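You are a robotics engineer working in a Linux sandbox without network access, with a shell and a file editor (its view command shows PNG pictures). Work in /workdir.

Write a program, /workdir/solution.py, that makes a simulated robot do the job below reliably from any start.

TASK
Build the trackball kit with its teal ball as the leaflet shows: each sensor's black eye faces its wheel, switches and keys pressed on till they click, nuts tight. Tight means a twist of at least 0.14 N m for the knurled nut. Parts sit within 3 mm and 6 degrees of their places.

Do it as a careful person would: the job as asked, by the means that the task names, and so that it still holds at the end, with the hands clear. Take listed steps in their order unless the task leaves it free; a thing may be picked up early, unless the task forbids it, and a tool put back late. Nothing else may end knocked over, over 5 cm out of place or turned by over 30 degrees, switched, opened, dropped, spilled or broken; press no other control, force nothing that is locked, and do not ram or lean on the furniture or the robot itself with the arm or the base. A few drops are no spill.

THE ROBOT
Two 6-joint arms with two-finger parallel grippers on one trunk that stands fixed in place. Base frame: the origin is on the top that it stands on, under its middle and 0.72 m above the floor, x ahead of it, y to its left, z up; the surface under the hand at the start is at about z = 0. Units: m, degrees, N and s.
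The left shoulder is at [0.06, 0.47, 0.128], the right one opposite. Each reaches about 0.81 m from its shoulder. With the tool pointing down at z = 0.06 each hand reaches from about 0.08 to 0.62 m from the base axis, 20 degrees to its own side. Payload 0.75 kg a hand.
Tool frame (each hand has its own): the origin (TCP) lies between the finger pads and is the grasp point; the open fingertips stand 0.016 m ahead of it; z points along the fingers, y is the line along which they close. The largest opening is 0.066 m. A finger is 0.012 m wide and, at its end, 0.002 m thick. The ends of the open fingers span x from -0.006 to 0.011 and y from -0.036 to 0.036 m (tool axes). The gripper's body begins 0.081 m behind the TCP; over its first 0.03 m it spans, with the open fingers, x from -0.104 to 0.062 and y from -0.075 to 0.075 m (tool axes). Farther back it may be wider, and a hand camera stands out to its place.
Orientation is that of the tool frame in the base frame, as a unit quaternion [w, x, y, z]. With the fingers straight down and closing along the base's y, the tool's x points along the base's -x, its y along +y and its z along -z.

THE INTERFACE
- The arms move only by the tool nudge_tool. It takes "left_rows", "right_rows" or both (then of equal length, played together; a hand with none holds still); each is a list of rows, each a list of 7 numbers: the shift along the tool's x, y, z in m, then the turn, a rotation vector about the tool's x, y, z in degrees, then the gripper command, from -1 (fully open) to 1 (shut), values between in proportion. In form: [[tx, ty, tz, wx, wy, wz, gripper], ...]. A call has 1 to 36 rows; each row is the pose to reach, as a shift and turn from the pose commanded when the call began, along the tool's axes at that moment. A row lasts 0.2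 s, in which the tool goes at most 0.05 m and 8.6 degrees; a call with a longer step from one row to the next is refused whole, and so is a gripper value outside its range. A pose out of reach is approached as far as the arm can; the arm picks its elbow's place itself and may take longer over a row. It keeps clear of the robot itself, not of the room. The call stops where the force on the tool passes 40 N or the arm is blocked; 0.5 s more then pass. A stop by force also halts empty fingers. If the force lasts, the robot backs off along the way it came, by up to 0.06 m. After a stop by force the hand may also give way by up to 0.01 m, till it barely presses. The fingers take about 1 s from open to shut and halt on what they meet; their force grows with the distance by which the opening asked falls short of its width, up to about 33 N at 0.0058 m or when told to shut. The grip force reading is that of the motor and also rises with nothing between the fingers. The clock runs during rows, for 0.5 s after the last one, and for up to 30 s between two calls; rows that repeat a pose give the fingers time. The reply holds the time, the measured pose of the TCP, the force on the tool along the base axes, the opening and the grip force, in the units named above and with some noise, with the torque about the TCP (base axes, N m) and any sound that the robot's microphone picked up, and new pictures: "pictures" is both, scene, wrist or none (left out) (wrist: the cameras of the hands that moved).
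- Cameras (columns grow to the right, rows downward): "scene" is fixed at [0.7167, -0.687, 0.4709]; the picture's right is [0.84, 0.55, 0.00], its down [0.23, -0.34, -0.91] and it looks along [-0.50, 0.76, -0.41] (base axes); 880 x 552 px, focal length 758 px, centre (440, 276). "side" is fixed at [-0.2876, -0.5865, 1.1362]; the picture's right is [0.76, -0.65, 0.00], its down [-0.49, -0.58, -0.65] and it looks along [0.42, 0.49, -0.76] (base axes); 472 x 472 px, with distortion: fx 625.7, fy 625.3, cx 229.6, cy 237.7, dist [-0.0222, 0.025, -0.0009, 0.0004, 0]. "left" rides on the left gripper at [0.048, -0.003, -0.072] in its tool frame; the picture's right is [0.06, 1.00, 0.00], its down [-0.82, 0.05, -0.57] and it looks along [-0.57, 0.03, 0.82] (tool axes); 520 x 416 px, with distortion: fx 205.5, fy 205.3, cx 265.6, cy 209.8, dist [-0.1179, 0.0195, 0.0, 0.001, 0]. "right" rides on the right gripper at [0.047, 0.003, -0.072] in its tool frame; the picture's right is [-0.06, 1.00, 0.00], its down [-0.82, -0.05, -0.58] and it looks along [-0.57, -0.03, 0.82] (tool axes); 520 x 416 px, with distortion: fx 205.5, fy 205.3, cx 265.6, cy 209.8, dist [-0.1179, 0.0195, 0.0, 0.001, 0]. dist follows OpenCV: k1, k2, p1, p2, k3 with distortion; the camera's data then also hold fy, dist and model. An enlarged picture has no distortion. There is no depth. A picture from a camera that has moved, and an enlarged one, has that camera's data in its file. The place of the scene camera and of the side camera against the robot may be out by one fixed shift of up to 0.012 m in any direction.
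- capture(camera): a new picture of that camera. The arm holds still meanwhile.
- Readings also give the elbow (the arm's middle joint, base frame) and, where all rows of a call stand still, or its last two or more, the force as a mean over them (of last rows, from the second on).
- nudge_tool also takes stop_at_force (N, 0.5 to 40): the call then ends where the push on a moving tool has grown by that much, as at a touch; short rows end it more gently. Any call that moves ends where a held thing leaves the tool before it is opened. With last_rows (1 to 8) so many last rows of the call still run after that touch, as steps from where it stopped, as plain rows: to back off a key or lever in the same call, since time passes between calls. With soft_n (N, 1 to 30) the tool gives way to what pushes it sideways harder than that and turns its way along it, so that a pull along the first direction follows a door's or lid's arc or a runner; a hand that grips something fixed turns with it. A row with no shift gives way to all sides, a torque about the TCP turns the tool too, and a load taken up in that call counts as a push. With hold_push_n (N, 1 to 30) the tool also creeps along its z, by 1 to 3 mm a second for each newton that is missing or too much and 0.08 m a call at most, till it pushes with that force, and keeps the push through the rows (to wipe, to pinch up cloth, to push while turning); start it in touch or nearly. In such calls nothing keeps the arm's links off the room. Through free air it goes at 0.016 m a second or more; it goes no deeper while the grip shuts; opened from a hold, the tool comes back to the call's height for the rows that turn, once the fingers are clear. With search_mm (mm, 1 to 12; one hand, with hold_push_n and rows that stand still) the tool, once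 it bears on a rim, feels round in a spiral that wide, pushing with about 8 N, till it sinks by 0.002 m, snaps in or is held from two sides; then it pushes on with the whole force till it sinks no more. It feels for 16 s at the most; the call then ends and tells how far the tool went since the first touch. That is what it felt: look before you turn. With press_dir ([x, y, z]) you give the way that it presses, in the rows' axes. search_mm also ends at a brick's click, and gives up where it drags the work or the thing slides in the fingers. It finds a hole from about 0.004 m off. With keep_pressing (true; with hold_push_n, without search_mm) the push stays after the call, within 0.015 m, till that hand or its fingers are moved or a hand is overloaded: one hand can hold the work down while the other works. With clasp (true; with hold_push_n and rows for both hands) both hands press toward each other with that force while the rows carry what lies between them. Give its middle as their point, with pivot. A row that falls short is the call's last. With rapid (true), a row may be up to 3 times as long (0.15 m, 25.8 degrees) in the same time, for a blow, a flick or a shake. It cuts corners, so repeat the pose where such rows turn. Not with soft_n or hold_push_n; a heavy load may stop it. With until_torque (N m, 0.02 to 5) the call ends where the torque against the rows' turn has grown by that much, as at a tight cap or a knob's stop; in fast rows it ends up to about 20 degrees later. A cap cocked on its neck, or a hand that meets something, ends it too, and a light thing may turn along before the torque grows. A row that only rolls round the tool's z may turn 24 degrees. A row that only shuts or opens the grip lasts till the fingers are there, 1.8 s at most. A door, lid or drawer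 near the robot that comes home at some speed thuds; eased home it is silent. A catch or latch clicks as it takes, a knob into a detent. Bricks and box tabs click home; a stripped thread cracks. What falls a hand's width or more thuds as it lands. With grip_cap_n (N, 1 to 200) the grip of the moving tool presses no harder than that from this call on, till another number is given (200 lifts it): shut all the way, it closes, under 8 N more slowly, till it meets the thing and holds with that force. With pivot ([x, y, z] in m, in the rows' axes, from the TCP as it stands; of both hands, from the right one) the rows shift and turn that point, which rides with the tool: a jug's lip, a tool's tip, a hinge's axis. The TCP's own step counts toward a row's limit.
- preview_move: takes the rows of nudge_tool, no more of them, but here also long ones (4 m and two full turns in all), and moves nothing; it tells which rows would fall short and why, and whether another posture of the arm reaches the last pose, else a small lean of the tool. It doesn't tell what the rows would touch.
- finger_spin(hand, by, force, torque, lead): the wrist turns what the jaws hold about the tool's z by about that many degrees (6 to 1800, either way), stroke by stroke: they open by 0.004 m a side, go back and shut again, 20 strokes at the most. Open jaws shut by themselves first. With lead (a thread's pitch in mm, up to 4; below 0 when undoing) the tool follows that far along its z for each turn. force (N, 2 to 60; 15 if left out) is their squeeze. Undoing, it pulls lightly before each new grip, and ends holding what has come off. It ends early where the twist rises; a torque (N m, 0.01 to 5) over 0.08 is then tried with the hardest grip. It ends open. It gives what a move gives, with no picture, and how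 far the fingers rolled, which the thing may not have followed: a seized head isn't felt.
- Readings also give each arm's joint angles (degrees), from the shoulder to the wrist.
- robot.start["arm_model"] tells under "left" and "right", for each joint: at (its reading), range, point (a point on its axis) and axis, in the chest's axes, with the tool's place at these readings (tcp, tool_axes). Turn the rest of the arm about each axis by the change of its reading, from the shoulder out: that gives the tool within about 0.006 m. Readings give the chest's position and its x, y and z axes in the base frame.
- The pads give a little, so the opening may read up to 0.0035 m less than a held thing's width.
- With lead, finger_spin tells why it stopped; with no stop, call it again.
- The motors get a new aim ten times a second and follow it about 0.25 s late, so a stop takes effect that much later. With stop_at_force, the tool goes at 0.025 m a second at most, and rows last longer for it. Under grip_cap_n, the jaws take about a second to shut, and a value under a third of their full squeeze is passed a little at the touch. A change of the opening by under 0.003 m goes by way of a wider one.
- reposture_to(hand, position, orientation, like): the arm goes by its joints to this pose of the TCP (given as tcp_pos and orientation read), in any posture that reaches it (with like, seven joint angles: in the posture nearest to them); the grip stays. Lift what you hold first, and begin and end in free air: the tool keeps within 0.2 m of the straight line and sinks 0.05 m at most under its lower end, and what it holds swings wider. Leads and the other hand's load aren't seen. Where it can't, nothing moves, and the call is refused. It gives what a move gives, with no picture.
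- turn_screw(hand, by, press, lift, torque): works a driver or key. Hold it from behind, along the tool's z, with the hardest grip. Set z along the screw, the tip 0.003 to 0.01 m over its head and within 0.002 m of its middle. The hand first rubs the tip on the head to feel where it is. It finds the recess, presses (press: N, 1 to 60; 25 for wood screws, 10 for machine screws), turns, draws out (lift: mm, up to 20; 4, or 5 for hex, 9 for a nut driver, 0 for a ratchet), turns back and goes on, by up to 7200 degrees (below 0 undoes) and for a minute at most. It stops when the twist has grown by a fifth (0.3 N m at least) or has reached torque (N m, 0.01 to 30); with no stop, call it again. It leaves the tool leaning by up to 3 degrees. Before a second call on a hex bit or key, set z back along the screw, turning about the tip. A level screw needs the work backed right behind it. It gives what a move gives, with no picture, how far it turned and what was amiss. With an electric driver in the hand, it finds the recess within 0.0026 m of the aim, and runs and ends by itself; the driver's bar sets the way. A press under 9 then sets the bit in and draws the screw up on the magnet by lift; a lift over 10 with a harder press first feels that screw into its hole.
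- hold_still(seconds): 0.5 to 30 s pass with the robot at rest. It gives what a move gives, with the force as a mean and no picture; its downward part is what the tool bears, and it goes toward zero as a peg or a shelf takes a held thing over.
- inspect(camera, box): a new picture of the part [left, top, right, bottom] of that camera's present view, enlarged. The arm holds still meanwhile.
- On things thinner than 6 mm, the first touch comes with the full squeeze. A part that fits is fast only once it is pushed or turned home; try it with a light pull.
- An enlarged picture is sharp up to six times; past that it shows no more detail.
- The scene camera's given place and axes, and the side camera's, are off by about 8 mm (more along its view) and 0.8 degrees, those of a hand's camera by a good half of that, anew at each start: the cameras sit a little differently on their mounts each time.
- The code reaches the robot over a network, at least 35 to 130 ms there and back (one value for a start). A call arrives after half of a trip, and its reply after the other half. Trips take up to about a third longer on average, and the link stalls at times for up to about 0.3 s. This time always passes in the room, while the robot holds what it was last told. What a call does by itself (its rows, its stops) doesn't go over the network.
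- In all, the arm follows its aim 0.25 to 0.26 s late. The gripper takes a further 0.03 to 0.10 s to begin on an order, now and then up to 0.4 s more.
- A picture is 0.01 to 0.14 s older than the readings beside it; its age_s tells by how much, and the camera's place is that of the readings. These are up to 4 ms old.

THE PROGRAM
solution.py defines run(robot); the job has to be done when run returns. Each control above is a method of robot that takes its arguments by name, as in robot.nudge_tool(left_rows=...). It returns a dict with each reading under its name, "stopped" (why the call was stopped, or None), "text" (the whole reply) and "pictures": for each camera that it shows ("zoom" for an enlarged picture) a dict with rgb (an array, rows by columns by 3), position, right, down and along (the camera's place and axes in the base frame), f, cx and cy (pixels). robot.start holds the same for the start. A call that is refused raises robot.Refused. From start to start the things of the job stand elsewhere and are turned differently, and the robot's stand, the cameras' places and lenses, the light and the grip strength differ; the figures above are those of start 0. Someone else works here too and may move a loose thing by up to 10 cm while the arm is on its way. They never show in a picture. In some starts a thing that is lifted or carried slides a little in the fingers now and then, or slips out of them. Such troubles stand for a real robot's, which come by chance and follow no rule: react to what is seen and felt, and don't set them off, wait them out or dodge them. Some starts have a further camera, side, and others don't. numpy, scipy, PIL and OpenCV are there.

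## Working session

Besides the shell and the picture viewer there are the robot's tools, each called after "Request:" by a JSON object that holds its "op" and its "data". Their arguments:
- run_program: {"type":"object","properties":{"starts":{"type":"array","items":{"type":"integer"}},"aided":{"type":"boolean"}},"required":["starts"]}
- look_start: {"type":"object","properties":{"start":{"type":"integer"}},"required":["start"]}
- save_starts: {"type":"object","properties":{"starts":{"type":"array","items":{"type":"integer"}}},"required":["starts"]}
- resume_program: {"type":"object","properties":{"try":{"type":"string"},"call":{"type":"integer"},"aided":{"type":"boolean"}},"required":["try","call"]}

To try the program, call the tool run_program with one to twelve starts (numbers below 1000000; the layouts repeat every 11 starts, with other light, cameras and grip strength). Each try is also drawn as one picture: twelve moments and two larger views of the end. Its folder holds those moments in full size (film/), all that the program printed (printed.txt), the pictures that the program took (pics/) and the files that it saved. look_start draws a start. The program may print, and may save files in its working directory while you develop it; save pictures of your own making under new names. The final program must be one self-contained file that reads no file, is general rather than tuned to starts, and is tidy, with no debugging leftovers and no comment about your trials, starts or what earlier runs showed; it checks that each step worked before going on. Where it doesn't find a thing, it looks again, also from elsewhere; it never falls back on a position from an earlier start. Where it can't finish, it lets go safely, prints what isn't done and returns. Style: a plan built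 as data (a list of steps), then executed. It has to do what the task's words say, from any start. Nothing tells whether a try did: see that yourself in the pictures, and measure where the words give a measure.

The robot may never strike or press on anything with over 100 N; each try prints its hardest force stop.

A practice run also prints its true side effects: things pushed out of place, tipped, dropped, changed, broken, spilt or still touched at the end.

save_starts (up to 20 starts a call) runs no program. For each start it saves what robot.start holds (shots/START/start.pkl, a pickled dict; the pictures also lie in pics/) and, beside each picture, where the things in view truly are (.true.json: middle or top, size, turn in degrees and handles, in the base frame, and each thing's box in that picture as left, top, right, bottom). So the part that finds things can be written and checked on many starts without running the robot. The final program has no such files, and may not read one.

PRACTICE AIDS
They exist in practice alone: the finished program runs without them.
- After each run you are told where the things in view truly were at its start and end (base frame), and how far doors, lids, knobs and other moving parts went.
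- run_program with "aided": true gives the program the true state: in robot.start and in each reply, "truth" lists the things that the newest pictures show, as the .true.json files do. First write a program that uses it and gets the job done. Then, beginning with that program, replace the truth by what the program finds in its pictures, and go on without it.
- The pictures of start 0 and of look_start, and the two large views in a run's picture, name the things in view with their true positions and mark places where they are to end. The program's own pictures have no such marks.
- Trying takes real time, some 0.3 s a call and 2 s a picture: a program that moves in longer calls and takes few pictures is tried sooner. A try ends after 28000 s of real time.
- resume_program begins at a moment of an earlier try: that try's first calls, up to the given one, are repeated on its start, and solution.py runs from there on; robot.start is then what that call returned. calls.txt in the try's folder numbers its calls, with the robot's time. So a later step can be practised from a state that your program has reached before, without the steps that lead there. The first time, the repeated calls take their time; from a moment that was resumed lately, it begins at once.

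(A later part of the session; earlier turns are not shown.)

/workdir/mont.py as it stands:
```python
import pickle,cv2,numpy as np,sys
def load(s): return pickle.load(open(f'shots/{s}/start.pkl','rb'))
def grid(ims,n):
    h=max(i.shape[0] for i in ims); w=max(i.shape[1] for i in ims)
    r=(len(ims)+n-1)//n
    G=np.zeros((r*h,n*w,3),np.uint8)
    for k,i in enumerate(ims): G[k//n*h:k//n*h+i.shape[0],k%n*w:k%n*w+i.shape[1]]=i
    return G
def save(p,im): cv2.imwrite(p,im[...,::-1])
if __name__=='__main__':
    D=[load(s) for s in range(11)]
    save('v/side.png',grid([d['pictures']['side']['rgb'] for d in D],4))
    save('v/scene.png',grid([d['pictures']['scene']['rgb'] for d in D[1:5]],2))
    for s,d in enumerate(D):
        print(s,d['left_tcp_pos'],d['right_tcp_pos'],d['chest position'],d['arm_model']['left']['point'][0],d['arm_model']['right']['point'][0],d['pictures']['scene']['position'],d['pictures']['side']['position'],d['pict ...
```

```bash
cd /workdir; ls; ls src dev runs | head -150; wc -l src/*.py dev/*.py
```

```text
dev
mont.py
old
pics
runs
shots
solution.py
src
start0
truths.py
v
dev:
a2.py
a3.py
ba0.py
base.pkl
cal0.py
cal1.pkl
cal1.py
cal2.pkl
cal2.py
col.py
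e1.py
e2.py
e3.py
e4.py
e5.py
e6.py
e7.py
e8.py
exp0.py
fitbase.py
fitfingers.py
fitparts.py
kin.py
lib.py
rec.py
t1.py
t2.py
t3.py
t4.py
t5.py
t6.py
t7.py
tones.pkl

runs:
002_start3
004_start0
005_start0
006_start0
007_start0
007_start12
008_start0
008_start12
008_start24
008_start36
009_start0
009_start10
009_start5
010_start0
010_start2
010_start8
011_start100
011_start101
011_start102
011_start103
011_start104
011_start105
011_start106
011_start107
011_start108
011_start109
011_start110
012_start100
012_start101
013_start101
013_start104
014_start101
014_start104

src:
a_geometry.py
b_kit.py
c_vision.py
d_arm.py
e_calibration.py
  190 src/a_geometry.py
   94 src/b_kit.py
  191 src/c_vision.py
  198 src/d_arm.py
   58 src/e_calibration.py
   16 dev/a2.py
   17 dev/a3.py
   36 dev/ba0.py
   20 dev/cal0.py
   20 dev/cal1.py
   36 dev/cal2.py
   33 dev/col.py
   19 dev/e1.py
   29 dev/e2.py
   38 dev/e3.py
   42 dev/e4.py
   38 dev/e5.py
   25 dev/e6.py
   21 dev/e7.py
   15 dev/e8.py
   28 dev/exp0.py
   40 dev/fitbase.py
   24 dev/fitfingers.py
   52 dev/fitparts.py
   33 dev/kin.py
   71 dev/lib.py
   20 dev/rec.py
    9 dev/t1.py
   12 dev/t2.py
   24 dev/t3.py
    9 dev/t4.py
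   11 dev/t5.py
   12 dev/t6.py
   15 dev/t7.py
 1496 total
```

```bash
cd /workdir; cat src/a_geometry.py src/b_kit.py
```

```text
import copy
import itertools
from dataclasses import dataclass, field

import cv2
import numpy as np
from scipy.spatial.transform import Rotation


# ---------------------------------------------------------------- rigid motions

def rotation(vector):
    return cv2.Rodrigues(np.asarray(vector, float))[0]


def rotvec(matrix):
    return Rotation.from_matrix(matrix[:3, :3]).as_rotvec()


def frame(turn=None, origin=(0, 0, 0)):
    pose = np.eye(4)
    if turn is not None:
        pose[:3, :3] = turn[:3, :3]
    pose[:3, 3] = origin
    return pose


def shift(x=0.0, y=0.0, z=0.0):
    return frame(origin=(x, y, z))


def spin(x=0.0, y=0.0, z=0.0):
    """A turn given as a rotation vector in degrees."""
    return frame(rotation(np.radians([x, y, z])))


def inverse(pose):
    return frame(pose[:3, :3].T, -pose[:3, :3].T @ pose[:3, 3])


def carry(pose, points):
    return np.asarray(points, float) @ pose[:3, :3].T + pose[:3, 3]


def displaced(pose, twist):
    """The pose shifted by twist[:3] and turned about its own origin by twist[3:]."""
    return frame(rotation(twist[3:]) @ pose[:3, :3], pose[:3, 3] + twist[:3])


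def twist_between(start, end):
    return np.r_[end[:3, 3] - start[:3, 3], rotvec(end[:3, :3] @ start[:3, :3].T)]


def unit(vectors):
    vectors = np.asarray(vectors, float)
    return vectors / np.maximum(np.linalg.norm(vectors, axis=-1, keepdims=True), 1e-12)


def length(vector):
    return float(np.linalg.norm(vector))


def heading(pose):
    return float(np.degrees(np.arctan2(pose[1, 0], pose[0, 0])))


def spread(x, y, z, about_x, about_y, about_z):
    """Standard deviations of a pose, from millimetres and degrees."""
    return np.r_[x, y, z, np.radians([about_x, about_y, about_z])]


# ---------------------------------------------------------------- solid shapes

class Shape:
    """Convex solids, which hide and collide, and edges, which show in pictures.

    An edge is a row of its two ends and the normals of its two faces, a flag
    for rounded surfaces (these show only as an outline) and a weight.
    """

    def __init__(self, edges=(), solids=()):
        self.edges = np.array(edges, float).reshape(-1, 14)
        self.solids = list(solids)

    def __add__(self, other):
        return Shape(np.vstack([self.edges, other.edges]), self.solids + other.solids)

    def at(self, pose):
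        turn, edges = pose[:3, :3], self.edges
        moved = np.hstack([carry(pose, edges[:, 0:3]), carry(pose, edges[:, 3:6]),
                           edges[:, 6:9] @ turn.T, edges[:, 9:12] @ turn.T, edges[:, 12:]])
        solids = []
        for corners, normals, limits, paint in self.solids:
            turned = normals @ turn.T
            solids.append((carry(pose, corners), turned, limits + turned @ pose[:3, 3], paint))
        return Shape(moved, solids)

    def only_solids(self):
        return Shape((), self.solids)

    def only_edges(self):
        return Shape(self.edges)

    def corners(self):
        return np.vstack([solid[0] for solid in self.solids])

    def first_hit(self, eye, rays):
        """For unit rays from the eye: the distance to the nearest solid, and its index."""
        nearest, which = np.full(len(rays), np.inf), np.full(len(rays), -1)
        for index, (corners, normals, limits, _) in enumerate(self.solids):
            middle = corners.mean(0)
            towards = middle - eye
            radius2 = ((corners - middle) ** 2).sum(1).max()
            near = np.flatnonzero(towards @ towards - (rays @ towards) ** 2 < radius2)
            if not len(near):
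                continue
            slope = rays[near] @ normals.T
            slope[np.abs(slope) < 1e-9] = 1e-9
            reach = (limits - 0.03 - normals @ eye) / slope
            enter = np.where(slope < 0, reach, 0).max(1)
            leave = np.where(slope > 0, reach, np.inf).min(1)
            hit = (enter < leave) & (enter < nearest[near])
            nearest[near[hit]], which[near[hit]] = enter[hit], index
        return nearest, which


def join(shapes):
    return sum(shapes, Shape())


def rectangle(width, depth, radius=0.0):
    signs = ((1, 1), (-1, 1), (-1, -1), (1, -1))
    arc = np.linspace(0, np.pi / 2, 5) if radius else [0.0]
    return np.array([[sx * (width / 2 - radius) + radius * np.cos(a + k * np.pi / 2),
                      sy * (depth / 2 - radius) + radius * np.sin(a + k * np.pi / 2)]
                     for k, (sx, sy) in enumerate(signs) for a in arc])


def span(left, right, near, far):
    return np.array([[right, far], [left, far], [left, near], [right, near]])


def teeth(tip, root, count):
    angles = np.arange(2 * count) * np.pi / count
    return np.c_[np.cos(angles), np.sin(angles)] * np.tile([tip, root], count)[:, None]


def circle(radius, sides=24):
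    angles = np.arange(sides) * 2 * np.pi / sides
    return radius * (1 + (np.pi / sides) ** 2 / 3) * np.c_[np.cos(angles), np.sin(angles)]


def prism(outline, bottom, top, paint, upper=None, weights=(0.4, 1.0, 1.0)):
    """A convex outline drawn up along z; weights are for foot, side and top edges."""
    count = len(outline)
    low = np.c_[outline, np.full(count, bottom)]
    high = np.c_[outline if upper is None else upper, np.full(count, top)]
    after = (np.arange(count) + 1) % count
    sides = unit(np.cross(low[after] - low, high - low))
    up, edges = np.array([0.0, 0.0, 1.0]), []
    for i, j in enumerate(after):
        rounded = count > 8
        edges += [[*low[i], *low[j], *sides[i], *-up, 0, weights[0]],
                  [*low[j], *high[j], *sides[i], *sides[j], rounded, weights[1]],
                  [*high[i], *high[j], *sides[i], *up, 0, weights[2]]]
    limits = np.r_[(sides * low).sum(1), top, -bottom]
    solid = (np.vstack([low, high]), np.vstack([sides, up, -up]), limits, paint)
    return Shape([edge for edge in edges if edge[13] > 0], [solid])


def box(width, depth, bottom, top, paint, **options):
    return prism(rectangle(width, depth), bottom, top, paint, **options)


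def rod(radius, bottom, top, paint, **options):
    return prism(circle(radius), bottom, top, paint, **options)


def rim(outline, height, weight=1.0, facing=1):
    """An edge drawn on a level face, such as that of an opening."""
    points = np.c_[outline, np.full(len(outline), height)]
    return Shape([[*a, *b, 0, 0, facing, 0, 0, facing, 0, weight]
                  for a, b in zip(points, np.roll(points, -1, 0))])


def hoop(inner, outer, bottom, top, paint, sides=16):
    """The solids of a ring, without edges."""
    a, b = circle(inner, sides), circle(outer, sides)
    return join(prism(np.array([a[i - 1], b[i - 1], b[i], a[i]]), bottom, top, paint).only_solids()
                for i in range(sides))


# ---------------------------------------------------------------- the kit and the robot's body
# The kit's frame lies on the table midway between the posts; its y points away from the wrist rest.

BASE_TOP, AXLE, BOARD_SEAT, PLATE_SEAT = 14.0, 34.0, 19.0, 46.0
KEY_ROW, KEY_SPACING, POST_SPACING, REST_ROW = -76.0, 28.0, 57.0, -120.0
ALONG_X = spin(y=90)
ROLLER_LINES = (shift(y=24.5), spin(z=-90) @ shift(y=-24.5))
IDLER_LINE = spin(z=45) @ shift(y=-24.5)
ALL_EDGES = (1.0, 1.0, 1.0)


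def pair(shape, x, y=0.0):
    return shape.at(shift(-x, y)) + shape.at(shift(x, y))


def forks(*places):
    """Forks along x, for an axle through the origin."""
    root, tip = span(-1.45, 1.45, 2.3, 6), span(-1.45, 1.45, 4.15, 6)
    prong = (prism(root, -2, 1.2, "blue", weights=(0, 0.7, 0))
             + prism(root, 1.2, 4.5, "blue", upper=tip, weights=(0, 1, 1)))
    fork = box(2.9, 12, -20, -2, "blue", weights=(0.3, 1, 0)) + prong + prong.at(spin(z=180))
    return join(fork.at(shift(x)) for x in places)


def switch_shape(paint):
    return box(14, 14, 0, 13.3, paint) + box(4.9, 4.9, 13.3, 20.8, paint, weights=(0.3, 0.5, 0.5))


def cap_shape(paint):
    return prism(rectangle(26, 26, 2.6), 0, 14.3, paint, upper=rectangle(25.5, 25.5, 2.6))


ROLLER_FORKS, IDLER_FORKS = forks(-9.8, 9.8, 23.5), forks(-9.8, 9.8)
SLOT = box(9.8, 24.8, 0, 13.3, "blue")
POST = (rod(6.9, BASE_TOP, PLATE_SEAT, "steel", weights=(0.2, 0.5, 1))
        + rod(2.45, PLATE_SEAT, 69.5, "steel", weights=(0, 1, 0)))
PEG = rod(4.9, BASE_TOP, BOARD_SEAT, "blue") + rod(2, BOARD_SEAT, 26, "blue", weights=(0, 0.5, 0))
BASE = (prism(rectangle(149.5, 196, 13) + [0, -46.5], 0, BASE_TOP, "slate", weights=(0.2, 0.2, 0.5))
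        + join((ROLLER_FORKS.at(shift(z=AXLE)) + SLOT.at(shift(42, 0, BASE_TOP))).at(line)
               for line in ROLLER_LINES)
        + IDLER_FORKS.at(IDLER_LINE @ shift(z=AXLE))
        + pair(box(16, 24, BASE_TOP, BOARD_SEAT, "blue"), KEY_SPACING, KEY_ROW)
        + pair(PEG, 50, KEY_ROW) + pair(POST, POST_SPACING)
        + pair(rod(2.5, BASE_TOP, 23, "steel", weights=(0, 0.5, 0)), 40, REST_ROW))

SENSOR = (box(3, 18, 0, 29, "green", weights=(0.7, 1, 1))
          + prism(span(-7.45, -1.5, -4.95, 4.95), 14.8, 24.7, "black", weights=ALL_EDGES)
          + prism(span(1.5, 7.45, -4.95, 4.95), 14.8, 24.7, "white", weights=ALL_EDGES))
ROLLER = (rod(6, -7.5, 7.5, "black", weights=ALL_EDGES) + rod(2, -13.5, 28, "steel", weights=(1, 1, 0))
          + rod(11, 28, 32, "white", weights=ALL_EDGES)).at(ALONG_X)
IDLER = (rod(6, -7.5, 7.5, "red", weights=ALL_EDGES)
         + rod(2, -13.5, 13.5, "steel", weights=ALL_EDGES)).at(ALONG_X)
BOARD = (prism(rectangle(112, 34, 2), 0, 1.6, "green", weights=(0.2, 0.2, 1))
         + pair(box(20.5, 20.5, 1.6, 7, "black") + rim(rectangle(17.3, 17.3), 7, 0.3), KEY_SPACING)
         + pair(rim(circle(2.45), 1.6), 50)
         + prism(span(-5.95, 5.95, 2, 16), 1.6, 14.6, "steel")
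         + prism(span(-5, 5, -12, -3), 1.6, 3.1, "black"))
PLATE = (prism(rectangle(142, 94, 8), 0, 10, "walnut").only_edges()
         + join(prism(outline, 0, 10, "walnut").only_solids().at(spin(z=turn)) for turn in (0, 180)
                for outline in (rectangle(43, 94, 8) + [49.5, 0], span(-36, 36, 28, 47),
                                np.array([[28, 28], [12, 28], [28, 12]]),
                                np.array([[-28, 28], [-28, 12], [-12, 28]])))
         + hoop(26.7, 29.6, 0, 15, "brass") + rod(29.9, 10, 15, "brass").only_edges()
         + rim(circle(26.7, 48), 15) + pair(rim(circle(3), 10), POST_SPACING))
RING = (hoop(30.8, 36.9, 0, 8.6, "orange", sides=24)
        + join(rim(circle(30.8, 48), height, weight) + rim(teeth(38, 37, 24), height, weight)
               for height, weight in ((0, 0.3), (8.6, 1))))
NUT = (rod(10.4, 3, 15, "steel", weights=(0.3, 0.3, 0)) + rod(7, 0, 3, "steel").only_solids()
       + rim(circle(2.92), 15, 1.5) + rim(teeth(11, 10, 16), 15))
REST = (prism(rectangle(120, 37.6, 7.6), 0, 15, "walnut", weights=(0.4, 1, 0.6))
        + prism(rectangle(119.4, 37.6, 7.6), 15, 22.8, "cork", weights=(0, 1, 1)))
BALL_RADIUS = 26.0
BALL = join(prism(circle(BALL_RADIUS * np.cos(low), 32), BALL_RADIUS * np.sin(low),
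                  BALL_RADIUS * np.sin(high), "teal", upper=circle(BALL_RADIUS * np.cos(high), 32))
            for low, high in itertools.pairwise(np.linspace(-1.5, 1.5, 13))).only_solids()

FINGERTIP = 16.0  # how far the fingers reach ahead of the TCP


def finger_shape(width):
    """Both fingers at an opening, in the tool's frame; only their ends have edges."""
    def section(sign, back, front, inner, outer):
        return span(back, front, *sorted([sign * (width / 2 + inner), sign * (width / 2 + outer)]))

    shape = Shape()
    for sign in (1, -1):
        tip, waist = section(sign, -1.5, 8.5, -0.07, 1.43), section(sign, -12.34, 14.35, 2.96, 15.06)
        shape += prism(waist, -14, FINGERTIP, "finger", upper=tip, weights=(0, 1, 2))
        shape += (prism(section(sign, -24, 21, 5.5, 29), -44, -14, "finger", upper=waist)
                  + prism(section(sign, -27, 31, 6, 31), -64, -44, "finger")
                  + prism(section(sign, -17, 22, 8, 31), -81, -64, "finger")).only_solids()
    return shape
```

```bash
cd /workdir; cat src/c_vision.py src/d_arm.py
```

```text
# ---------------------------------------------------------------- fitting shapes to pictures

class View:
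    """An undistorted picture from a hand, with the arm's state when it was taken.

    The camera and the fingers are given in the frame that shapes are fitted in.
    """

    def __init__(self, picture, arm):
        self.arm, self.angles, self.width = arm, arm.angles, arm.width
        self.rgb = picture["rgb"]
        self.focal = picture["f"]
        self.centre = np.array([picture["cx"], picture["cy"]]) - 0.5
        self.size = np.array(self.rgb.shape[1::-1])
        self.camera, self.fingers = arm.mount, Shape()
        logs = np.log(cv2.GaussianBlur(self.rgb.astype(np.float32), (0, 0), 0.8) + 25)
        self.tones = logs @ np.float32([[0.33, 1.0, 0.5], [0.34, -1.0, 0.5], [0.33, 0.0, -1.0]])
        self.cache = {}

    def placed(self, camera, fingers=Shape()):
        other = copy.copy(self)
        other.camera, other.fingers = camera, fingers
        return other

    @property
    def eye(self):
        return self.camera[:3, 3]

    def project(self, points):
        local = carry(inverse(self.camera), points)
        return local[..., :2] / np.maximum(local[..., 2:], 1.0) * self.focal + self.centre

    def rays(self, pixels):
        flat = (np.asarray(pixels, float) - self.centre) / self.focal
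        return unit(np.concatenate([flat, np.ones_like(flat[..., :1])], -1)) @ self.camera[:3, :3].T

    def on_level(self, pixels, height):
        rays = self.rays(pixels)
        return self.eye + rays * (height - self.eye[2]) / np.minimum(rays[..., 2:], -0.02)

    def shows(self, pixels, margin=3):
        return ((pixels > margin) & (pixels < self.size - 1 - margin)).all(-1)


def pick_pixels(image, pixels):
    grid = np.float32(pixels).reshape(len(pixels), -1, 2)
    values = cv2.remap(image, grid, None, cv2.INTER_LINEAR, borderMode=cv2.BORDER_REPLICATE)
    return values.reshape(pixels.shape[:-1] + image.shape[2:])


def edge_samples(view, shape, blockers, most=900):
    """Points on the edges in sight: place, pixel, normal in the picture and weight."""
    edges = shape.edges
    towards = unit(view.eye - (edges[:, 0:3] + edges[:, 3:6]) / 2)
    front1, front2 = (towards * edges[:, 6:9]).sum(1), (towards * edges[:, 9:12]).sum(1)
    outline = (front1 > 0) != (front2 > 0)
    crease = (np.minimum(front1, front2) > 0.06) & (edges[:, 12] == 0)
    edges = edges[outline | crease]
    spans = np.linalg.norm(view.project(edges[:, 0:3]) - view.project(edges[:, 3:6]), axis=1)
    ends = np.cumsum(np.minimum(spans, 1500))
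    if not len(ends):
        return np.zeros((0, 3)), np.zeros((0, 2)), np.zeros((0, 2)), np.zeros(0)
    marks = np.arange(0.7, ends[-1], np.clip(ends[-1] / most, 1.5, 4.0))
    index = np.searchsorted(ends, marks)
    part = ((ends[index] - marks) / np.minimum(spans, 1500)[index])[:, None]
    edges = edges[index]
    points = edges[:, 0:3] * part + edges[:, 3:6] * (1 - part)
    keep = np.flatnonzero(view.shows(view.project(points)))
    distance = np.linalg.norm(points[keep] - view.eye, axis=1)
    nearest, _ = (shape + blockers + view.fingers).first_hit(view.eye, unit(points[keep] - view.eye))
    keep = keep[nearest > distance - 0.5]
    keep = keep[::len(keep) // (2 * most) + 1]
    points, edges = points[keep], edges[keep]
    pixels = view.project(points)
    along = unit(view.project(points + 0.1 * unit(edges[:, 3:6] - edges[:, 0:3])) - pixels)
    return points, pixels, along[:, ::-1] * [1, -1], edges[:, 13]


def edge_profiles(view, pixels, normals, reach):
    """Along each normal: where the picture has a sharp edge lying the right way, and how clear."""
    steps = np.arange(-reach - 2, reach + 3)
    line = pixels[:, None] + normals[:, None] * steps[None, :, None]
    aside = normals[:, None, ::-1] * [1, -1]
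    left, right = pick_pixels(view.tones, line + aside), pick_pixels(view.tones, line - aside)
    middle = (left + right) / 2
    across = np.linalg.norm(middle[:, 2:] - middle[:, :-2], axis=2)
    along = np.linalg.norm(left - right, axis=2)[:, 2:-2]
    before, here, after = across[:, :-2], across[:, 1:-1], across[:, 2:]
    peak = (here > before) & (here >= after)
    clear = here ** 2 / (here ** 2 + EDGE_CONTRAST ** 2 + (2.5 * along) ** 2)
    between = 0.5 * (after - before) / np.maximum(2 * here - before - after, 1e-6)
    return steps[2:-2] + np.where(peak, between, 0), np.where(peak, clear, 0), here


def match_edges(places, clear, contrast, expected, sigma):
    """The likely offset of each sample's edge near the expected one, and the trust in it."""
    near = clear * np.exp(-0.5 * ((places - expected[:, None]) / sigma) ** 2)
    favour = near * np.sqrt(contrast) + 1e-12
    return (favour * places).sum(1) / favour.sum(1), near.max(1)


def pixel_rates(view, points, normals, origin):
    """How each sample moves along its normal with a twist of the shape about origin."""
    local = carry(inverse(view.camera), points)
    depth = local[:, 2:]
    rate = np.c_[normals, -(normals * local[:, :2]).sum(1, keepdims=True) / depth]
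    rate = view.focal / depth * rate @ view.camera[:3, :3].T
    return np.c_[rate, np.cross(points - origin, rate)]


EDGE_CONTRAST = 0.06


@dataclass
class Fit:
    pose: np.ndarray
    quality: float = 0.0
    samples: int = 0
    information: np.ndarray = field(default_factory=lambda: np.zeros((6, 6)))


def refine(sights, pose, deviation, prior=None, blurs=(6, 3, 1.6, 1.1)):
    """Draw a shape's edges onto those in the pictures, keeping near the prior pose.

    Each sight is a view, the shape to fit in it and the solids that may hide it.
    """
    prior = pose if prior is None else prior
    stiffness = np.diag(deviation ** -2.0)
    fit = Fit(pose)
    for sigma in blurs:
        rows = []
        for view, shape, blockers in sights:
            points, pixels, normals, weights = edge_samples(view, shape.at(pose), blockers)
            if len(points) > 8:
                rows.append((pixel_rates(view, points, normals, pose[:3, 3]), weights,
                             *edge_profiles(view, pixels, normals, int(3 * sigma + 3))))
        if not rows:
            return Fit(pose)
        rates, weights, places, clear, contrast = (np.concatenate(part) for part in zip(*rows))
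        worth = weights * min(1.0, 60 / len(weights)) / max(0.8, sigma / 2) ** 2
        offset, step = twist_between(prior, pose), np.zeros(6)
        for _ in range(8):
            found, trust = match_edges(places, clear, contrast, rates @ step, sigma)
            weighted = rates.T * (worth * trust)
            information = weighted @ rates
            step = np.linalg.solve(information + stiffness, weighted @ found - stiffness @ offset)
        pose = displaced(pose, step)
        _, trust = match_edges(places, clear, contrast, rates @ step, max(sigma, 1.6))
        fit = Fit(pose, float(trust @ weights / weights.sum()), len(weights), information)
    return fit


def edge_maps(view, cell):
    """Coarse maps of edge clearness, one for each of eight directions."""
    if ("edges", cell) not in view.cache:
        if "clear" not in view.cache:
            gx = cv2.Sobel(view.tones, cv2.CV_32F, 1, 0, scale=0.25)
            gy = cv2.Sobel(view.tones, cv2.CV_32F, 0, 1, scale=0.25)
            xx, xy, yy = (gx * gx).sum(2), (gx * gy).sum(2), (gy * gy).sum(2)
            view.cache["clear"] = []
            for angle in np.arange(8) * np.pi / 8:
                c, s = np.float32(np.cos(angle)), np.float32(np.sin(angle))
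                across = c * c * xx + 2 * c * s * xy + s * s * yy
                rest = 4 * (xx + yy - across) + (1.5 * EDGE_CONTRAST) ** 2
                view.cache["clear"].append(across / (across + rest))
        window = np.ones((cell | 1, cell | 1), np.uint8)
        maps = [cv2.GaussianBlur(cv2.dilate(clear, window)[::cell, ::cell], (0, 0), 0.7)
                for clear in view.cache["clear"]]
        view.cache["edges", cell] = np.array(maps) - 0.5 * np.mean(maps, axis=0)
    return view.cache["edges", cell]


def slide(view, shape, pose, reach, blockers=Shape(), cell=4, level=True):
    """Shift the shape across the picture, by up to reach pixels, to where its edges match best."""
    points, pixels, normals, weights = edge_samples(view, shape.at(pose), blockers, most=200)
    if len(points) < 10:
        return -1.0, pose
    span = int(reach / cell) + 1
    maps = np.pad(edge_maps(view, cell), ((0, 0), (span, span + 1), (span, span + 1)))
    direction = np.round(np.arctan2(normals[:, 1], normals[:, 0]) * 8 / np.pi).astype(int) % 8
    score = np.zeros((2 * span + 1, 2 * span + 1), np.float32)
    for (u, v), k, weight in zip(np.round(pixels / cell).astype(int), direction, weights):
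        score += np.float32(weight) * maps[k, v:v + 2 * span + 1, u:u + 2 * span + 1]
    row, column = np.unravel_index(score.argmax(), score.shape)
    middle = points.mean(0)
    target = view.project(middle) + cell * np.array([column - span, row - span])
    if level:
        moved = view.on_level(target, middle[2])
    else:
        moved = view.eye + view.rays(target) * length(middle - view.eye)
    return float(score.max() / weights.sum()), shift(*(moved - middle)) @ pose


# ---------------------------------------------------------------- the arms

DOWN = spin(y=180)
JOINTS = [0, 1, 3, 4, 5, 6]
FULL_OPENING = 66.0
FRICTION = np.radians([0.28, 0.5, 0.38, 0.15, 0.1, 0.35])  # lag of each joint behind its aim
STIFFNESS = 1000 * np.array([43.0, 265, 227, 10, 37, 10])  # N mm for a radian


def camera_pose(picture):
    axes = np.array([picture["right"], picture["down"], picture["along"]]).T
    return frame(Rotation.from_matrix(axes).as_matrix(), 1000 * np.asarray(picture["position"]))


class Linkage:
    """Kinematics of one arm: waist, shoulder, elbow and a wrist of roll, pitch and roll."""

    def __init__(self, start, side):
        model = start["arm_model"][side]
        points = 1000 * np.array(model["point"])[JOINTS]
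        mirror = -model["axis"][0][2]
        self.signs = np.array([mirror, 1, 1, mirror, 1, mirror])
        self.limits = np.radians(model["range"])[JOINTS]
        self.shoulder = points[1] + np.round(1000 * np.array(start["chest position"]))
        self.upper, self.fore = length(points[2] - points[1]), length(points[4] - points[2])
        self.hand = length(1000 * np.array(model["tcp"]) - points[4])
        outward, _, upward = carry(spin(z=mirror * model["at"][0]), points[2] - points[1])
        self.crook = np.arctan2(outward, upward) - np.radians(model["at"][1])

    def pose(self, angles):
        waist, shoulder, elbow, twist, pitch, roll = np.degrees(angles)
        lean = angles[1] + self.crook
        return (shift(*self.shoulder) @ spin(z=-waist)
                @ shift(self.upper * np.sin(lean), 0, self.upper * np.cos(lean))
                @ spin(y=shoulder + elbow) @ shift(z=self.fore)
                @ spin(z=-twist) @ spin(y=pitch) @ spin(z=-roll) @ shift(z=self.hand))

    def rates(self, angles):
        """The tool's twist for a turn of each joint."""
        here = self.pose(angles)
        return np.array([twist_between(here, self.pose(angles + 1e-4 * one)) for one in np.eye(6)]).T / 1e-4

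    def solve(self, poses):
        """Joint angles, elbow up, for one tool pose or a stack of them."""
        x, y, z = np.moveaxis(poses[..., :3, 3] - self.hand * poses[..., :3, 2] - self.shoulder, -1, 0)
        bearing, radius = np.arctan2(y, x), np.hypot(x, y)
        bend = np.arccos(np.clip((radius ** 2 + z ** 2 - self.upper ** 2 - self.fore ** 2)
                                 / (2 * self.upper * self.fore), -1, 1))
        lean = np.arctan2(radius, z) - np.arctan2(self.fore * np.sin(bend), self.upper + self.fore * np.cos(bend))
        forearm = Rotation.from_euler("ZY", np.stack([bearing, lean + bend], -1)).as_matrix()
        wrist = np.swapaxes(forearm, -1, -2) @ poses[..., :3, :3]
        return np.stack([-bearing, lean - self.crook, bend + self.crook,
                         -np.arctan2(wrist[..., 1, 2], wrist[..., 0, 2]),
                         np.arccos(np.clip(wrist[..., 2, 2], -1, 1)),
                         -np.arctan2(wrist[..., 2, 1], -wrist[..., 2, 0])], -1)

    def leeway(self, angles):
        """Degrees left before a joint's limit, the stretched elbow or the straight wrist."""
        low = np.maximum(self.limits[:, 0], np.radians([-180, -180, 20, -180, 8, -180]))
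        high = np.minimum(self.limits[:, 1], np.radians([180, 180, 160, 180, 180, 180]))
        return np.degrees(np.minimum(angles - low, high - angles).min(-1))

    def between(self, start, end, parts):
        """Tool poses on the way: straight, but bowed round the shoulder, and turned by the joints."""
        first, last = self.solve(start), self.solve(end)
        nearest = min(300.0, *(length((pose[:3, 3] - self.shoulder)[:2]) for pose in (start, end)))
        poses = []
        for part in parts:
            place = (1 - part) * start[:3, 3] + part * end[:3, 3] - self.shoulder
            place[:2] *= max(1.0, nearest / length(place[:2]))
            jointwise = self.pose((1 - part) * first + part * last)
            straight = frame(jointwise, place + self.shoulder)
            poses.append(straight if self.leeway(self.solve(straight)) > -2 else jointwise)
        return np.array(poses)


class Arm:
    """One arm, moved by true poses: the offsets and the friction of its joints are allowed for."""

    def __init__(self, robot, side):
        self.robot, self.side = robot, side
        self.links = Linkage(robot.start, side)
        self.offsets = np.zeros(6)  # true joint angles less the readings
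        self.lead = np.zeros(6)  # the motors' aims less the readings
        self.friction = FRICTION.copy()
        self.grip = -1.0
        self.read(robot.start)
        self.lens = robot.start["pictures"][side]
        self.mount = inverse(self.pose) @ camera_pose(self.lens)
        self.table_tone = None

    def read(self, reply):
        self.reply = reply
        w, x, y, z = reply[self.side + "_orientation"]
        self.angles = self.links.solve(frame(Rotation.from_quat([x, y, z, w]).as_matrix(),
                                             1000 * np.array(reply[self.side + "_tcp_pos"])))
        self.width = 1000 * reply[self.side + "_gripper_width"]
        return reply

    @property
    def pose(self):
        return self.links.pose(self.angles + self.offsets)

    def angles_for(self, poses):
        return self.links.solve(poses) - self.offsets

    def leeway(self, poses):
        return self.links.leeway(self.angles_for(poses))

    def send(self, aims, **options):
        """Play joint aims as rows; what the joints fail to follow is kept as their lead."""
        start = inverse(self.links.pose(self.angles + self.lead))
        steps = [start @ self.links.pose(aim) for aim in aims]
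        rows = [np.r_[step[:3, 3] / 1000, np.degrees(rotvec(step)), self.grip].tolist() for step in steps]
        self.read(self.robot.nudge_tool(**{self.side + "_rows": rows}, **options))
        self.lead = np.zeros(6) if self.reply["stopped"] else aims[-1] - self.angles
        return self.reply

    def drive(self, poses, rest=False, push=0.0, free=True):
        """Lead the tool through poses, a row apart, pressing down with push newtons.

        With rest the motors end unstrained, so that the arm does not creep on.
        In free air, what the joints miss corrects the estimate of their friction.
        """
        goals = self.angles_for(np.asarray(poses))
        sense = np.clip((goals - np.vstack([[self.angles] * 3, goals])[:-3]) / np.radians(0.07), -1, 1)
        aims = goals + self.friction * sense
        if push:
            aims -= push * self.links.rates(self.angles)[2] / STIFFNESS
        if rest:
            aims = np.vstack([aims, aims[-1], goals[-1]])
        for first in range(0, len(aims), 36):
            self.send(aims[first:first + 36])
            if self.reply["stopped"]:
                return
        if free:
            miss = np.clip(goals[-1] - self.angles, -0.01, 0.01) * (np.abs(sense[-1]) == 1)
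            self.friction = np.clip(self.friction + 0.2 * miss * sense[-1], 0.3 * FRICTION, FRICTION + 0.004)
            self.lead = self.lead - 0.35 * miss

    def move(self, *targets, pace=26.0):
        """Go through the target poses, easing in and out, and come to rest."""
        poses = []
        for start, end in itertools.pairwise((self.pose, *targets)):
            sample = self.links.between(start, end, np.linspace(0, 1, 9))
            steps = np.array([twist_between(a, b) for a, b in itertools.pairwise(sample)])
            travel, turning = (8 * np.linalg.norm(part, axis=1).max() for part in np.hsplit(steps, 2))
            parts = np.linspace(0, 1, int(max(travel / pace, np.degrees(turning) / 5.2)) + 3)[1:]
            poses += list(self.links.between(start, end, parts - 0.07 * np.sin(2 * np.pi * parts)))
        self.drive(poses, rest=True)

    def steer(self, target, drop, point=None, **options):
        """Sink by drop, with the wrist alone keeping a point of the tool over its place in target."""
        here = self.pose
        target = shift(z=here[2, 3] - drop - target[2, 3]) @ target
        pivot = carry(target, [0, 0, FINGERTIP] if point is None else point)
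        planned, present = (carry(pose, [0, 0, -self.links.hand]) for pose in (target, here))
        swing = frame(rotation(np.cross(unit(planned - pivot), unit(present - [0, 0, drop] - pivot))))
        self.drive([shift(*pivot) @ swing @ shift(*-pivot) @ target], **options)
        return here[2, 3] - self.pose[2, 3]

    def lower(self, target, point=None):
        """Come straight down onto a pose in free air, in ever shorter steps."""
        for _ in range(16):
            height = self.pose[2, 3] - target[2, 3]
            if height < 0.7:
                break
            self.steer(target, min(height, max(2.5, 0.45 * height), 10), point)

    def relax(self):
        self.send([self.angles])

    def set_opening(self, width, **options):
        self.grip = 1 - 2 * np.clip(width / FULL_OPENING, 0, 1)
        self.send([self.angles + self.lead], **options)

    def framed(self, view):
        """The view with its camera and the fingers where the present calibration puts them."""
        tool = self.links.pose(view.angles + self.offsets)
        return view.placed(tool @ self.mount, finger_shape(view.width).only_solids().at(tool))

    def snap(self, box):
        picture = self.robot.inspect(camera=self.side, box=[int(edge) for edge in box])["pictures"]["zoom"]
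        return self.framed(View(picture, self))

    def look(self, point, radius):
        """An enlarged picture of the space within radius of a point."""
        x, y, depth = carry(inverse(self.pose @ self.mount), point)
        flat = (np.array([x, y]) + radius * np.array([[-1.25, 0], [0, -1], [1.25, 0], [0, 1]])) / depth
        squared = np.minimum((flat ** 2).sum(1, keepdims=True), 3.0)
        k1, k2 = self.lens["dist"][:2]
        pixels = flat * (1 + k1 * squared + k2 * squared ** 2) * self.lens["f"] + [self.lens["cx"], self.lens["cy"]]
        whole = np.array(self.lens["rgb"].shape[1::-1])
        half = whole / 2 * np.clip((np.ptp(pixels, axis=0) / whole).max(), 1 / 6, 1)
        middle = np.clip(pixels.mean(0), half, whole - half)
        return self.snap(np.r_[middle - half, middle + half])
```

```bash
cd /workdir; cat src/e_calibration.py dev/lib.py dev/rec.py dev/e8.py
```

```text
# ---------------------------------------------------------------- calibration

MOUNT_SPREAD = spread(4, 4, 6, 0.3, 0.3, 0.3)
OFFSET_SPREAD = np.radians([1, 1, 1, 3, 2, 5])
SIGHTING_NOISE = spread(0.2, 0.2, 0.3, 0.08, 0.08, 0.08)


def fit_fingers(arm, views):
    """Where the fingers truly are in the frame that the camera's given place takes for the tool's."""
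    sights = [(view.placed(arm.mount), finger_shape(view.width), Shape()) for view in views]
    view, shape, _ = sights[len(sights) // 2]
    guesses = [slide(view, shape, shift(*depth * arm.mount[:3, 2]), 90, level=False)[1]
               for depth in range(-12, 13, 4)]
    return max((refine(sights, guess, MOUNT_SPREAD, prior=np.eye(4), blurs=(10, 6, 3, 1.6, 1.1))
                for guess in guesses), key=lambda fit: fit.quality)


def whitener(information, noise):
    covariance = np.linalg.inv(information) + np.diag(noise ** 2)
    return np.linalg.cholesky(np.linalg.inv(covariance)).T


def adjust_arms(arms, sightings, base):
    """Set the joint offsets and camera mounts that make all sightings of the base agree; give its pose."""
    seen = [(view, inverse(view.camera) @ fit.pose, whitener(fit.information + 1e-3 * np.eye(6), SIGHTING_NOISE))
            for view, fit in sightings]

    def unpack(values):
        for arm, own in zip(arms, values[3:].reshape(-1, 12)):
            arm.offsets = own[:6]
            arm.mount = inverse(displaced(np.eye(4), own[6:])) @ arm.finger_mount
        return displaced(base, np.r_[values[:2], 0, 0, 0, values[2]])

    def misfit(values):
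        pose = unpack(values)
        errors = [np.r_[own[:6] / OFFSET_SPREAD, arm.finger_weight @ own[6:]]
                  for arm, own in zip(arms, values[3:].reshape(-1, 12))]
        for view, in_camera, weight in seen:
            camera = view.arm.links.pose(view.angles + view.arm.offsets) @ view.arm.mount
            errors.append(weight @ twist_between(pose, camera @ in_camera))
        return np.concatenate(errors)

    values = np.concatenate([np.zeros(3)] + [np.r_[arm.offsets, np.zeros(6)] for arm in arms])
    for tolerance in (1000, 30, 5, 2.5, 2.5, 2.5):
        errors = misfit(values)
        trust = (1 + (errors / tolerance) ** 2) ** -0.5
        rates = np.array([misfit(values + 1e-5 * one) - errors for one in np.eye(len(values))]) / 1e-5
        values = values - np.linalg.lstsq((rates * trust).T, errors * trust, rcond=None)[0]
    return unpack(values)


def set_mount(arm, views):
    fit = fit_fingers(arm, views)
    arm.mount = arm.finger_mount = inverse(fit.pose) @ arm.mount
    arm.finger_weight = whitener(fit.information + np.diag(MOUNT_SPREAD ** -2.0), SIGHTING_NOISE / 2)
    return fit.quality
import sys,glob,pickle,os
sys.path.insert(0,'/workdir')
for _f in sorted(glob.glob('/workdir/src/*.py')): exec(compile(open(_f).read(),_f,'exec'))
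from mont import grid,save,load
np.set_printoptions(suppress=True,linewidth=200,precision=2)
def campose(p):
    R=np.array([p['right'],p['down'],p['along']]).T;u,_,v=np.linalg.svd(R)
    return frame(u@v,np.array(p['position'])*1e3)
def draw(view,shape,blockers=Shape(),im=None,col=(255,0,255),s=1):
    im=cv2.resize(view.rgb,None,fx=s,fy=s,interpolation=cv2.INTER_CUBIC) if im is None else im
    for u in edge_samples(view,shape,blockers,most=3000)[1]:
        x,y=np.round((u+.5)*s-.5).astype(int);im[y,x]=col
    return im
def bundle(make,P,items,free,dev,rounds=(4,3,2,1.5,1.1,1.1),sig=2.0,verbose=False):
    """items: list of [[(view,arg,blockers)],pose,prior]"""
    P=dict(P);P0=dict(P)
    for sg in rounds:
        n=len(free);H=np.eye(n)/sig**2;g=np.array([(P0[k]-P[k])/sig**2 for k in free]);C={}
        def get(arg):
            if arg not in C:
                mk=(lambda P:make(P)) if arg is None else (lambda P:make(P,arg))
                S=mk(P);C[arg]=S,np.array([(mk({**P,k:P[k]+.01}).edges[:,:6]-S.edges[:,:6])/.01 for k in free])
            return C[arg]
        qs=[]
        for it in items:
            f=refine([(v,get(a)[0],b) for v,a,b in it[0]],it[1],dev,prior=it[2],blurs=(sg*1.5,sg));it[1]=f.pose;qs.append(f.quality)
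            A=[];B=[];w=[];r=[]
            for v,a,b in it[0]:
                S,D=get(a);Sp=S.at(f.pose);W=Sp.edges[:,13].copy();Sp.edges[:,13]=np.arange(len(W))
                pts,pix,nor,idx=edge_samples(v,Sp,b,most=2000);idx=idx.astype(int)
                if len(pts)<9: continue
                e=Sp.edges[idx];t=(np.linalg.norm(pts-e[:,:3],axis=1)/np.linalg.norm(e[:,3:6]-e[:,:3],axis=1))[None,:,None]
                d=(D[:,idx,:3]*(1-t)+D[:,idx,3:]*t)@f.pose[:3,:3].T
                J=pixel_rates(v,pts,nor,f.pose[:3,3]);fo,tr=match_edges(*edge_profiles(v,pix,nor,int(3*sg+3)),np.zeros(len(pts)),sg)
                A.append(J);B.append((d*J[None,:,:3]).sum(2).T);w.append(tr*W[idx]*.1);r.append(fo)
            if not A: continue
            A,B,w,r=map(np.concatenate,(A,B,w,r));St=np.diag(dev**-2.)
            Haa=np.linalg.inv(A.T*w@A+St);Hab=A.T*w@B
            H+=B.T*w@B-Hab.T@Haa@Hab;g+=B.T*w@r-Hab.T@Haa@(A.T*w@r-St@twist_between(it[2],f.pose))
        d=np.linalg.solve(H,g)
        for k,x in zip(free,d): P[k]+=x
        if verbose: print(sg,'q',np.round(np.mean(qs),3),np.round(min(qs),2),'step',np.round(abs(d).max(),2))
    sd=np.sqrt(np.diag(np.linalg.inv(H)))
    print('q',np.round(np.mean(qs),2),np.round(min(qs),2),{k:round(float(v),2) for k,v in P.items()},'loose',{k:round(float(s),2) for k,s in zip(free,sd) if s>.15})
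    return P
import json
def loadrun(run):
    d=run if os.path.isdir(run) else f'/workdir/runs/{run}'
    st,log,notes=pickle.load(open(d+'/log.pkl','rb'));return d,st,log,notes
def runpics(d,log):
    """index of call -> picture with rgb loader"""
    files=sorted(f for f in glob.glob(d+'/pics/*_zoom.png'));files.sort(key=lambda f:int(os.path.basename(f).split('_')[0]))
    idx=[i for i,l in enumerate(log) if l[0]=='inspect']
    files=files[len(files)-len(idx):]
    return dict(zip(idx,files))
def getpic(log,files,i):
    p=dict(log[i][2]['pictures']['zoom']);p['rgb']=cv2.imread(files[i])[...,::-1].copy();return p
def plot(curves,w=300,h=260,title=''):
    im=np.full((h,w,3),255,np.uint8);P=np.vstack([np.c_[x,y] for x,y in curves]);lo,hi=P.min(0),P.max(0)
    cols=[(220,0,0),(0,150,0),(0,0,255),(200,140,0),(160,0,200),(0,170,190),(0,0,0)]
    for k,(x,y) in enumerate(curves):
        p=(np.c_[x,y]-lo)/np.maximum(hi-lo,1e-9)*[w-20,-(h-35)]+[10,h-10];cv2.polylines(im,[np.int32(p)],False,cols[k%7],1,cv2.LINE_AA)
    cv2.putText(im,f'{title} y {lo[1]:.2f}..{hi[1]:.2f}',(4,14),0,.45,(0,0,0));cv2.rectangle(im,(0,0),(w-1,h-1),(0,0,0));return im
class Rb: pass
def replay(run):
    """arms and a function giving the view of call i"""
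    d,st,log,notes=loadrun(run);F=runpics(d,log);r=Rb();r.start=st;A={h:Arm(r,h) for h in('left','right')}
    def view(i):
        a=A[log[i][1]['camera']];a.read(next((log[j][2] for j in range(i,-1,-1) if 'left_tcp_pos' in log[j][2]),st));return a.framed(View(getpic(log,F,i),a))
    return A,view,st,log,notes
D57=np.array([1,1,1,57.3,57.3,57.3])

import pickle, time, traceback
class Recorder:
    def __init__(s,robot): s._r=robot; s.start=robot.start; s.Refused=robot.Refused; s.log=[]; s.notes=[]
    def __getattr__(s,name):
        def call(**kw):
            r=getattr(s._r,name)(**kw)
            s.log.append((name,kw,{k:(v if k!='pictures' else {c:{a:b for a,b in p.items() if a!='rgb'} for c,p in v.items()}) for k,v in r.items()}))
            return r
        return call
    def note(s,*a): s.notes.append((len(s.log),)+a)
_run=run
def run(robot):
    global REC
    REC=Recorder(robot)
    try: _run(REC)
    except Exception: traceback.print_exc(); print(traceback.format_exc()[-900:])
    finally:
        st={k:(v if k!='pictures' else {c:{a:b for a,b in p.items() if a!='rgb'} for c,p in v.items()}) for k,v in robot.start.items()}
        pickle.dump((st,REC.log,REC.notes),open('log.pkl','wb'))

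def run(robot):
    A={h:Arm(robot,h) for h in('left','right')};rng=np.random.default_rng(0)
    for h,sg in (('left',1),('right',-1)): A[h].move(shift(300,sg*400,200)@DOWN)
    for h,sg in (('left',1),('right',-1)):
        a=A[h];st=a.steer
        def steer(T,*p,**k):
            r=st(T,*p,**k);robot.note('s',h,i,carry(a.pose,[0,0,16])-carry(T,[0,0,16]),np.degrees(twist_between(T,a.pose)[3:]),np.degrees(a.friction),p[0],r);return r
        a.steer=steer
        for i in range(7):
            T=shift(rng.uniform(220,360),sg*rng.uniform(0,60) if i%2 else sg*rng.uniform(100,300),105)@spin(z=-sg*rng.uniform(0,120))@DOWN
            a.move(shift(z=50)@T,shift(z=20)@T);robot.note('m',h,i,twist_between(shift(z=20)@T,a.pose))
            a.lower(T);a.relax();robot.note('e',h,i,carry(a.pose,[0,0,16])-carry(T,[0,0,16]))
            a.set_opening(20+20*(i%2));robot.note('g',h,i,carry(a.pose,[0,0,16])-carry(T,[0,0,16]))
        a.move(shift(300,sg*400,200)@DOWN)
```

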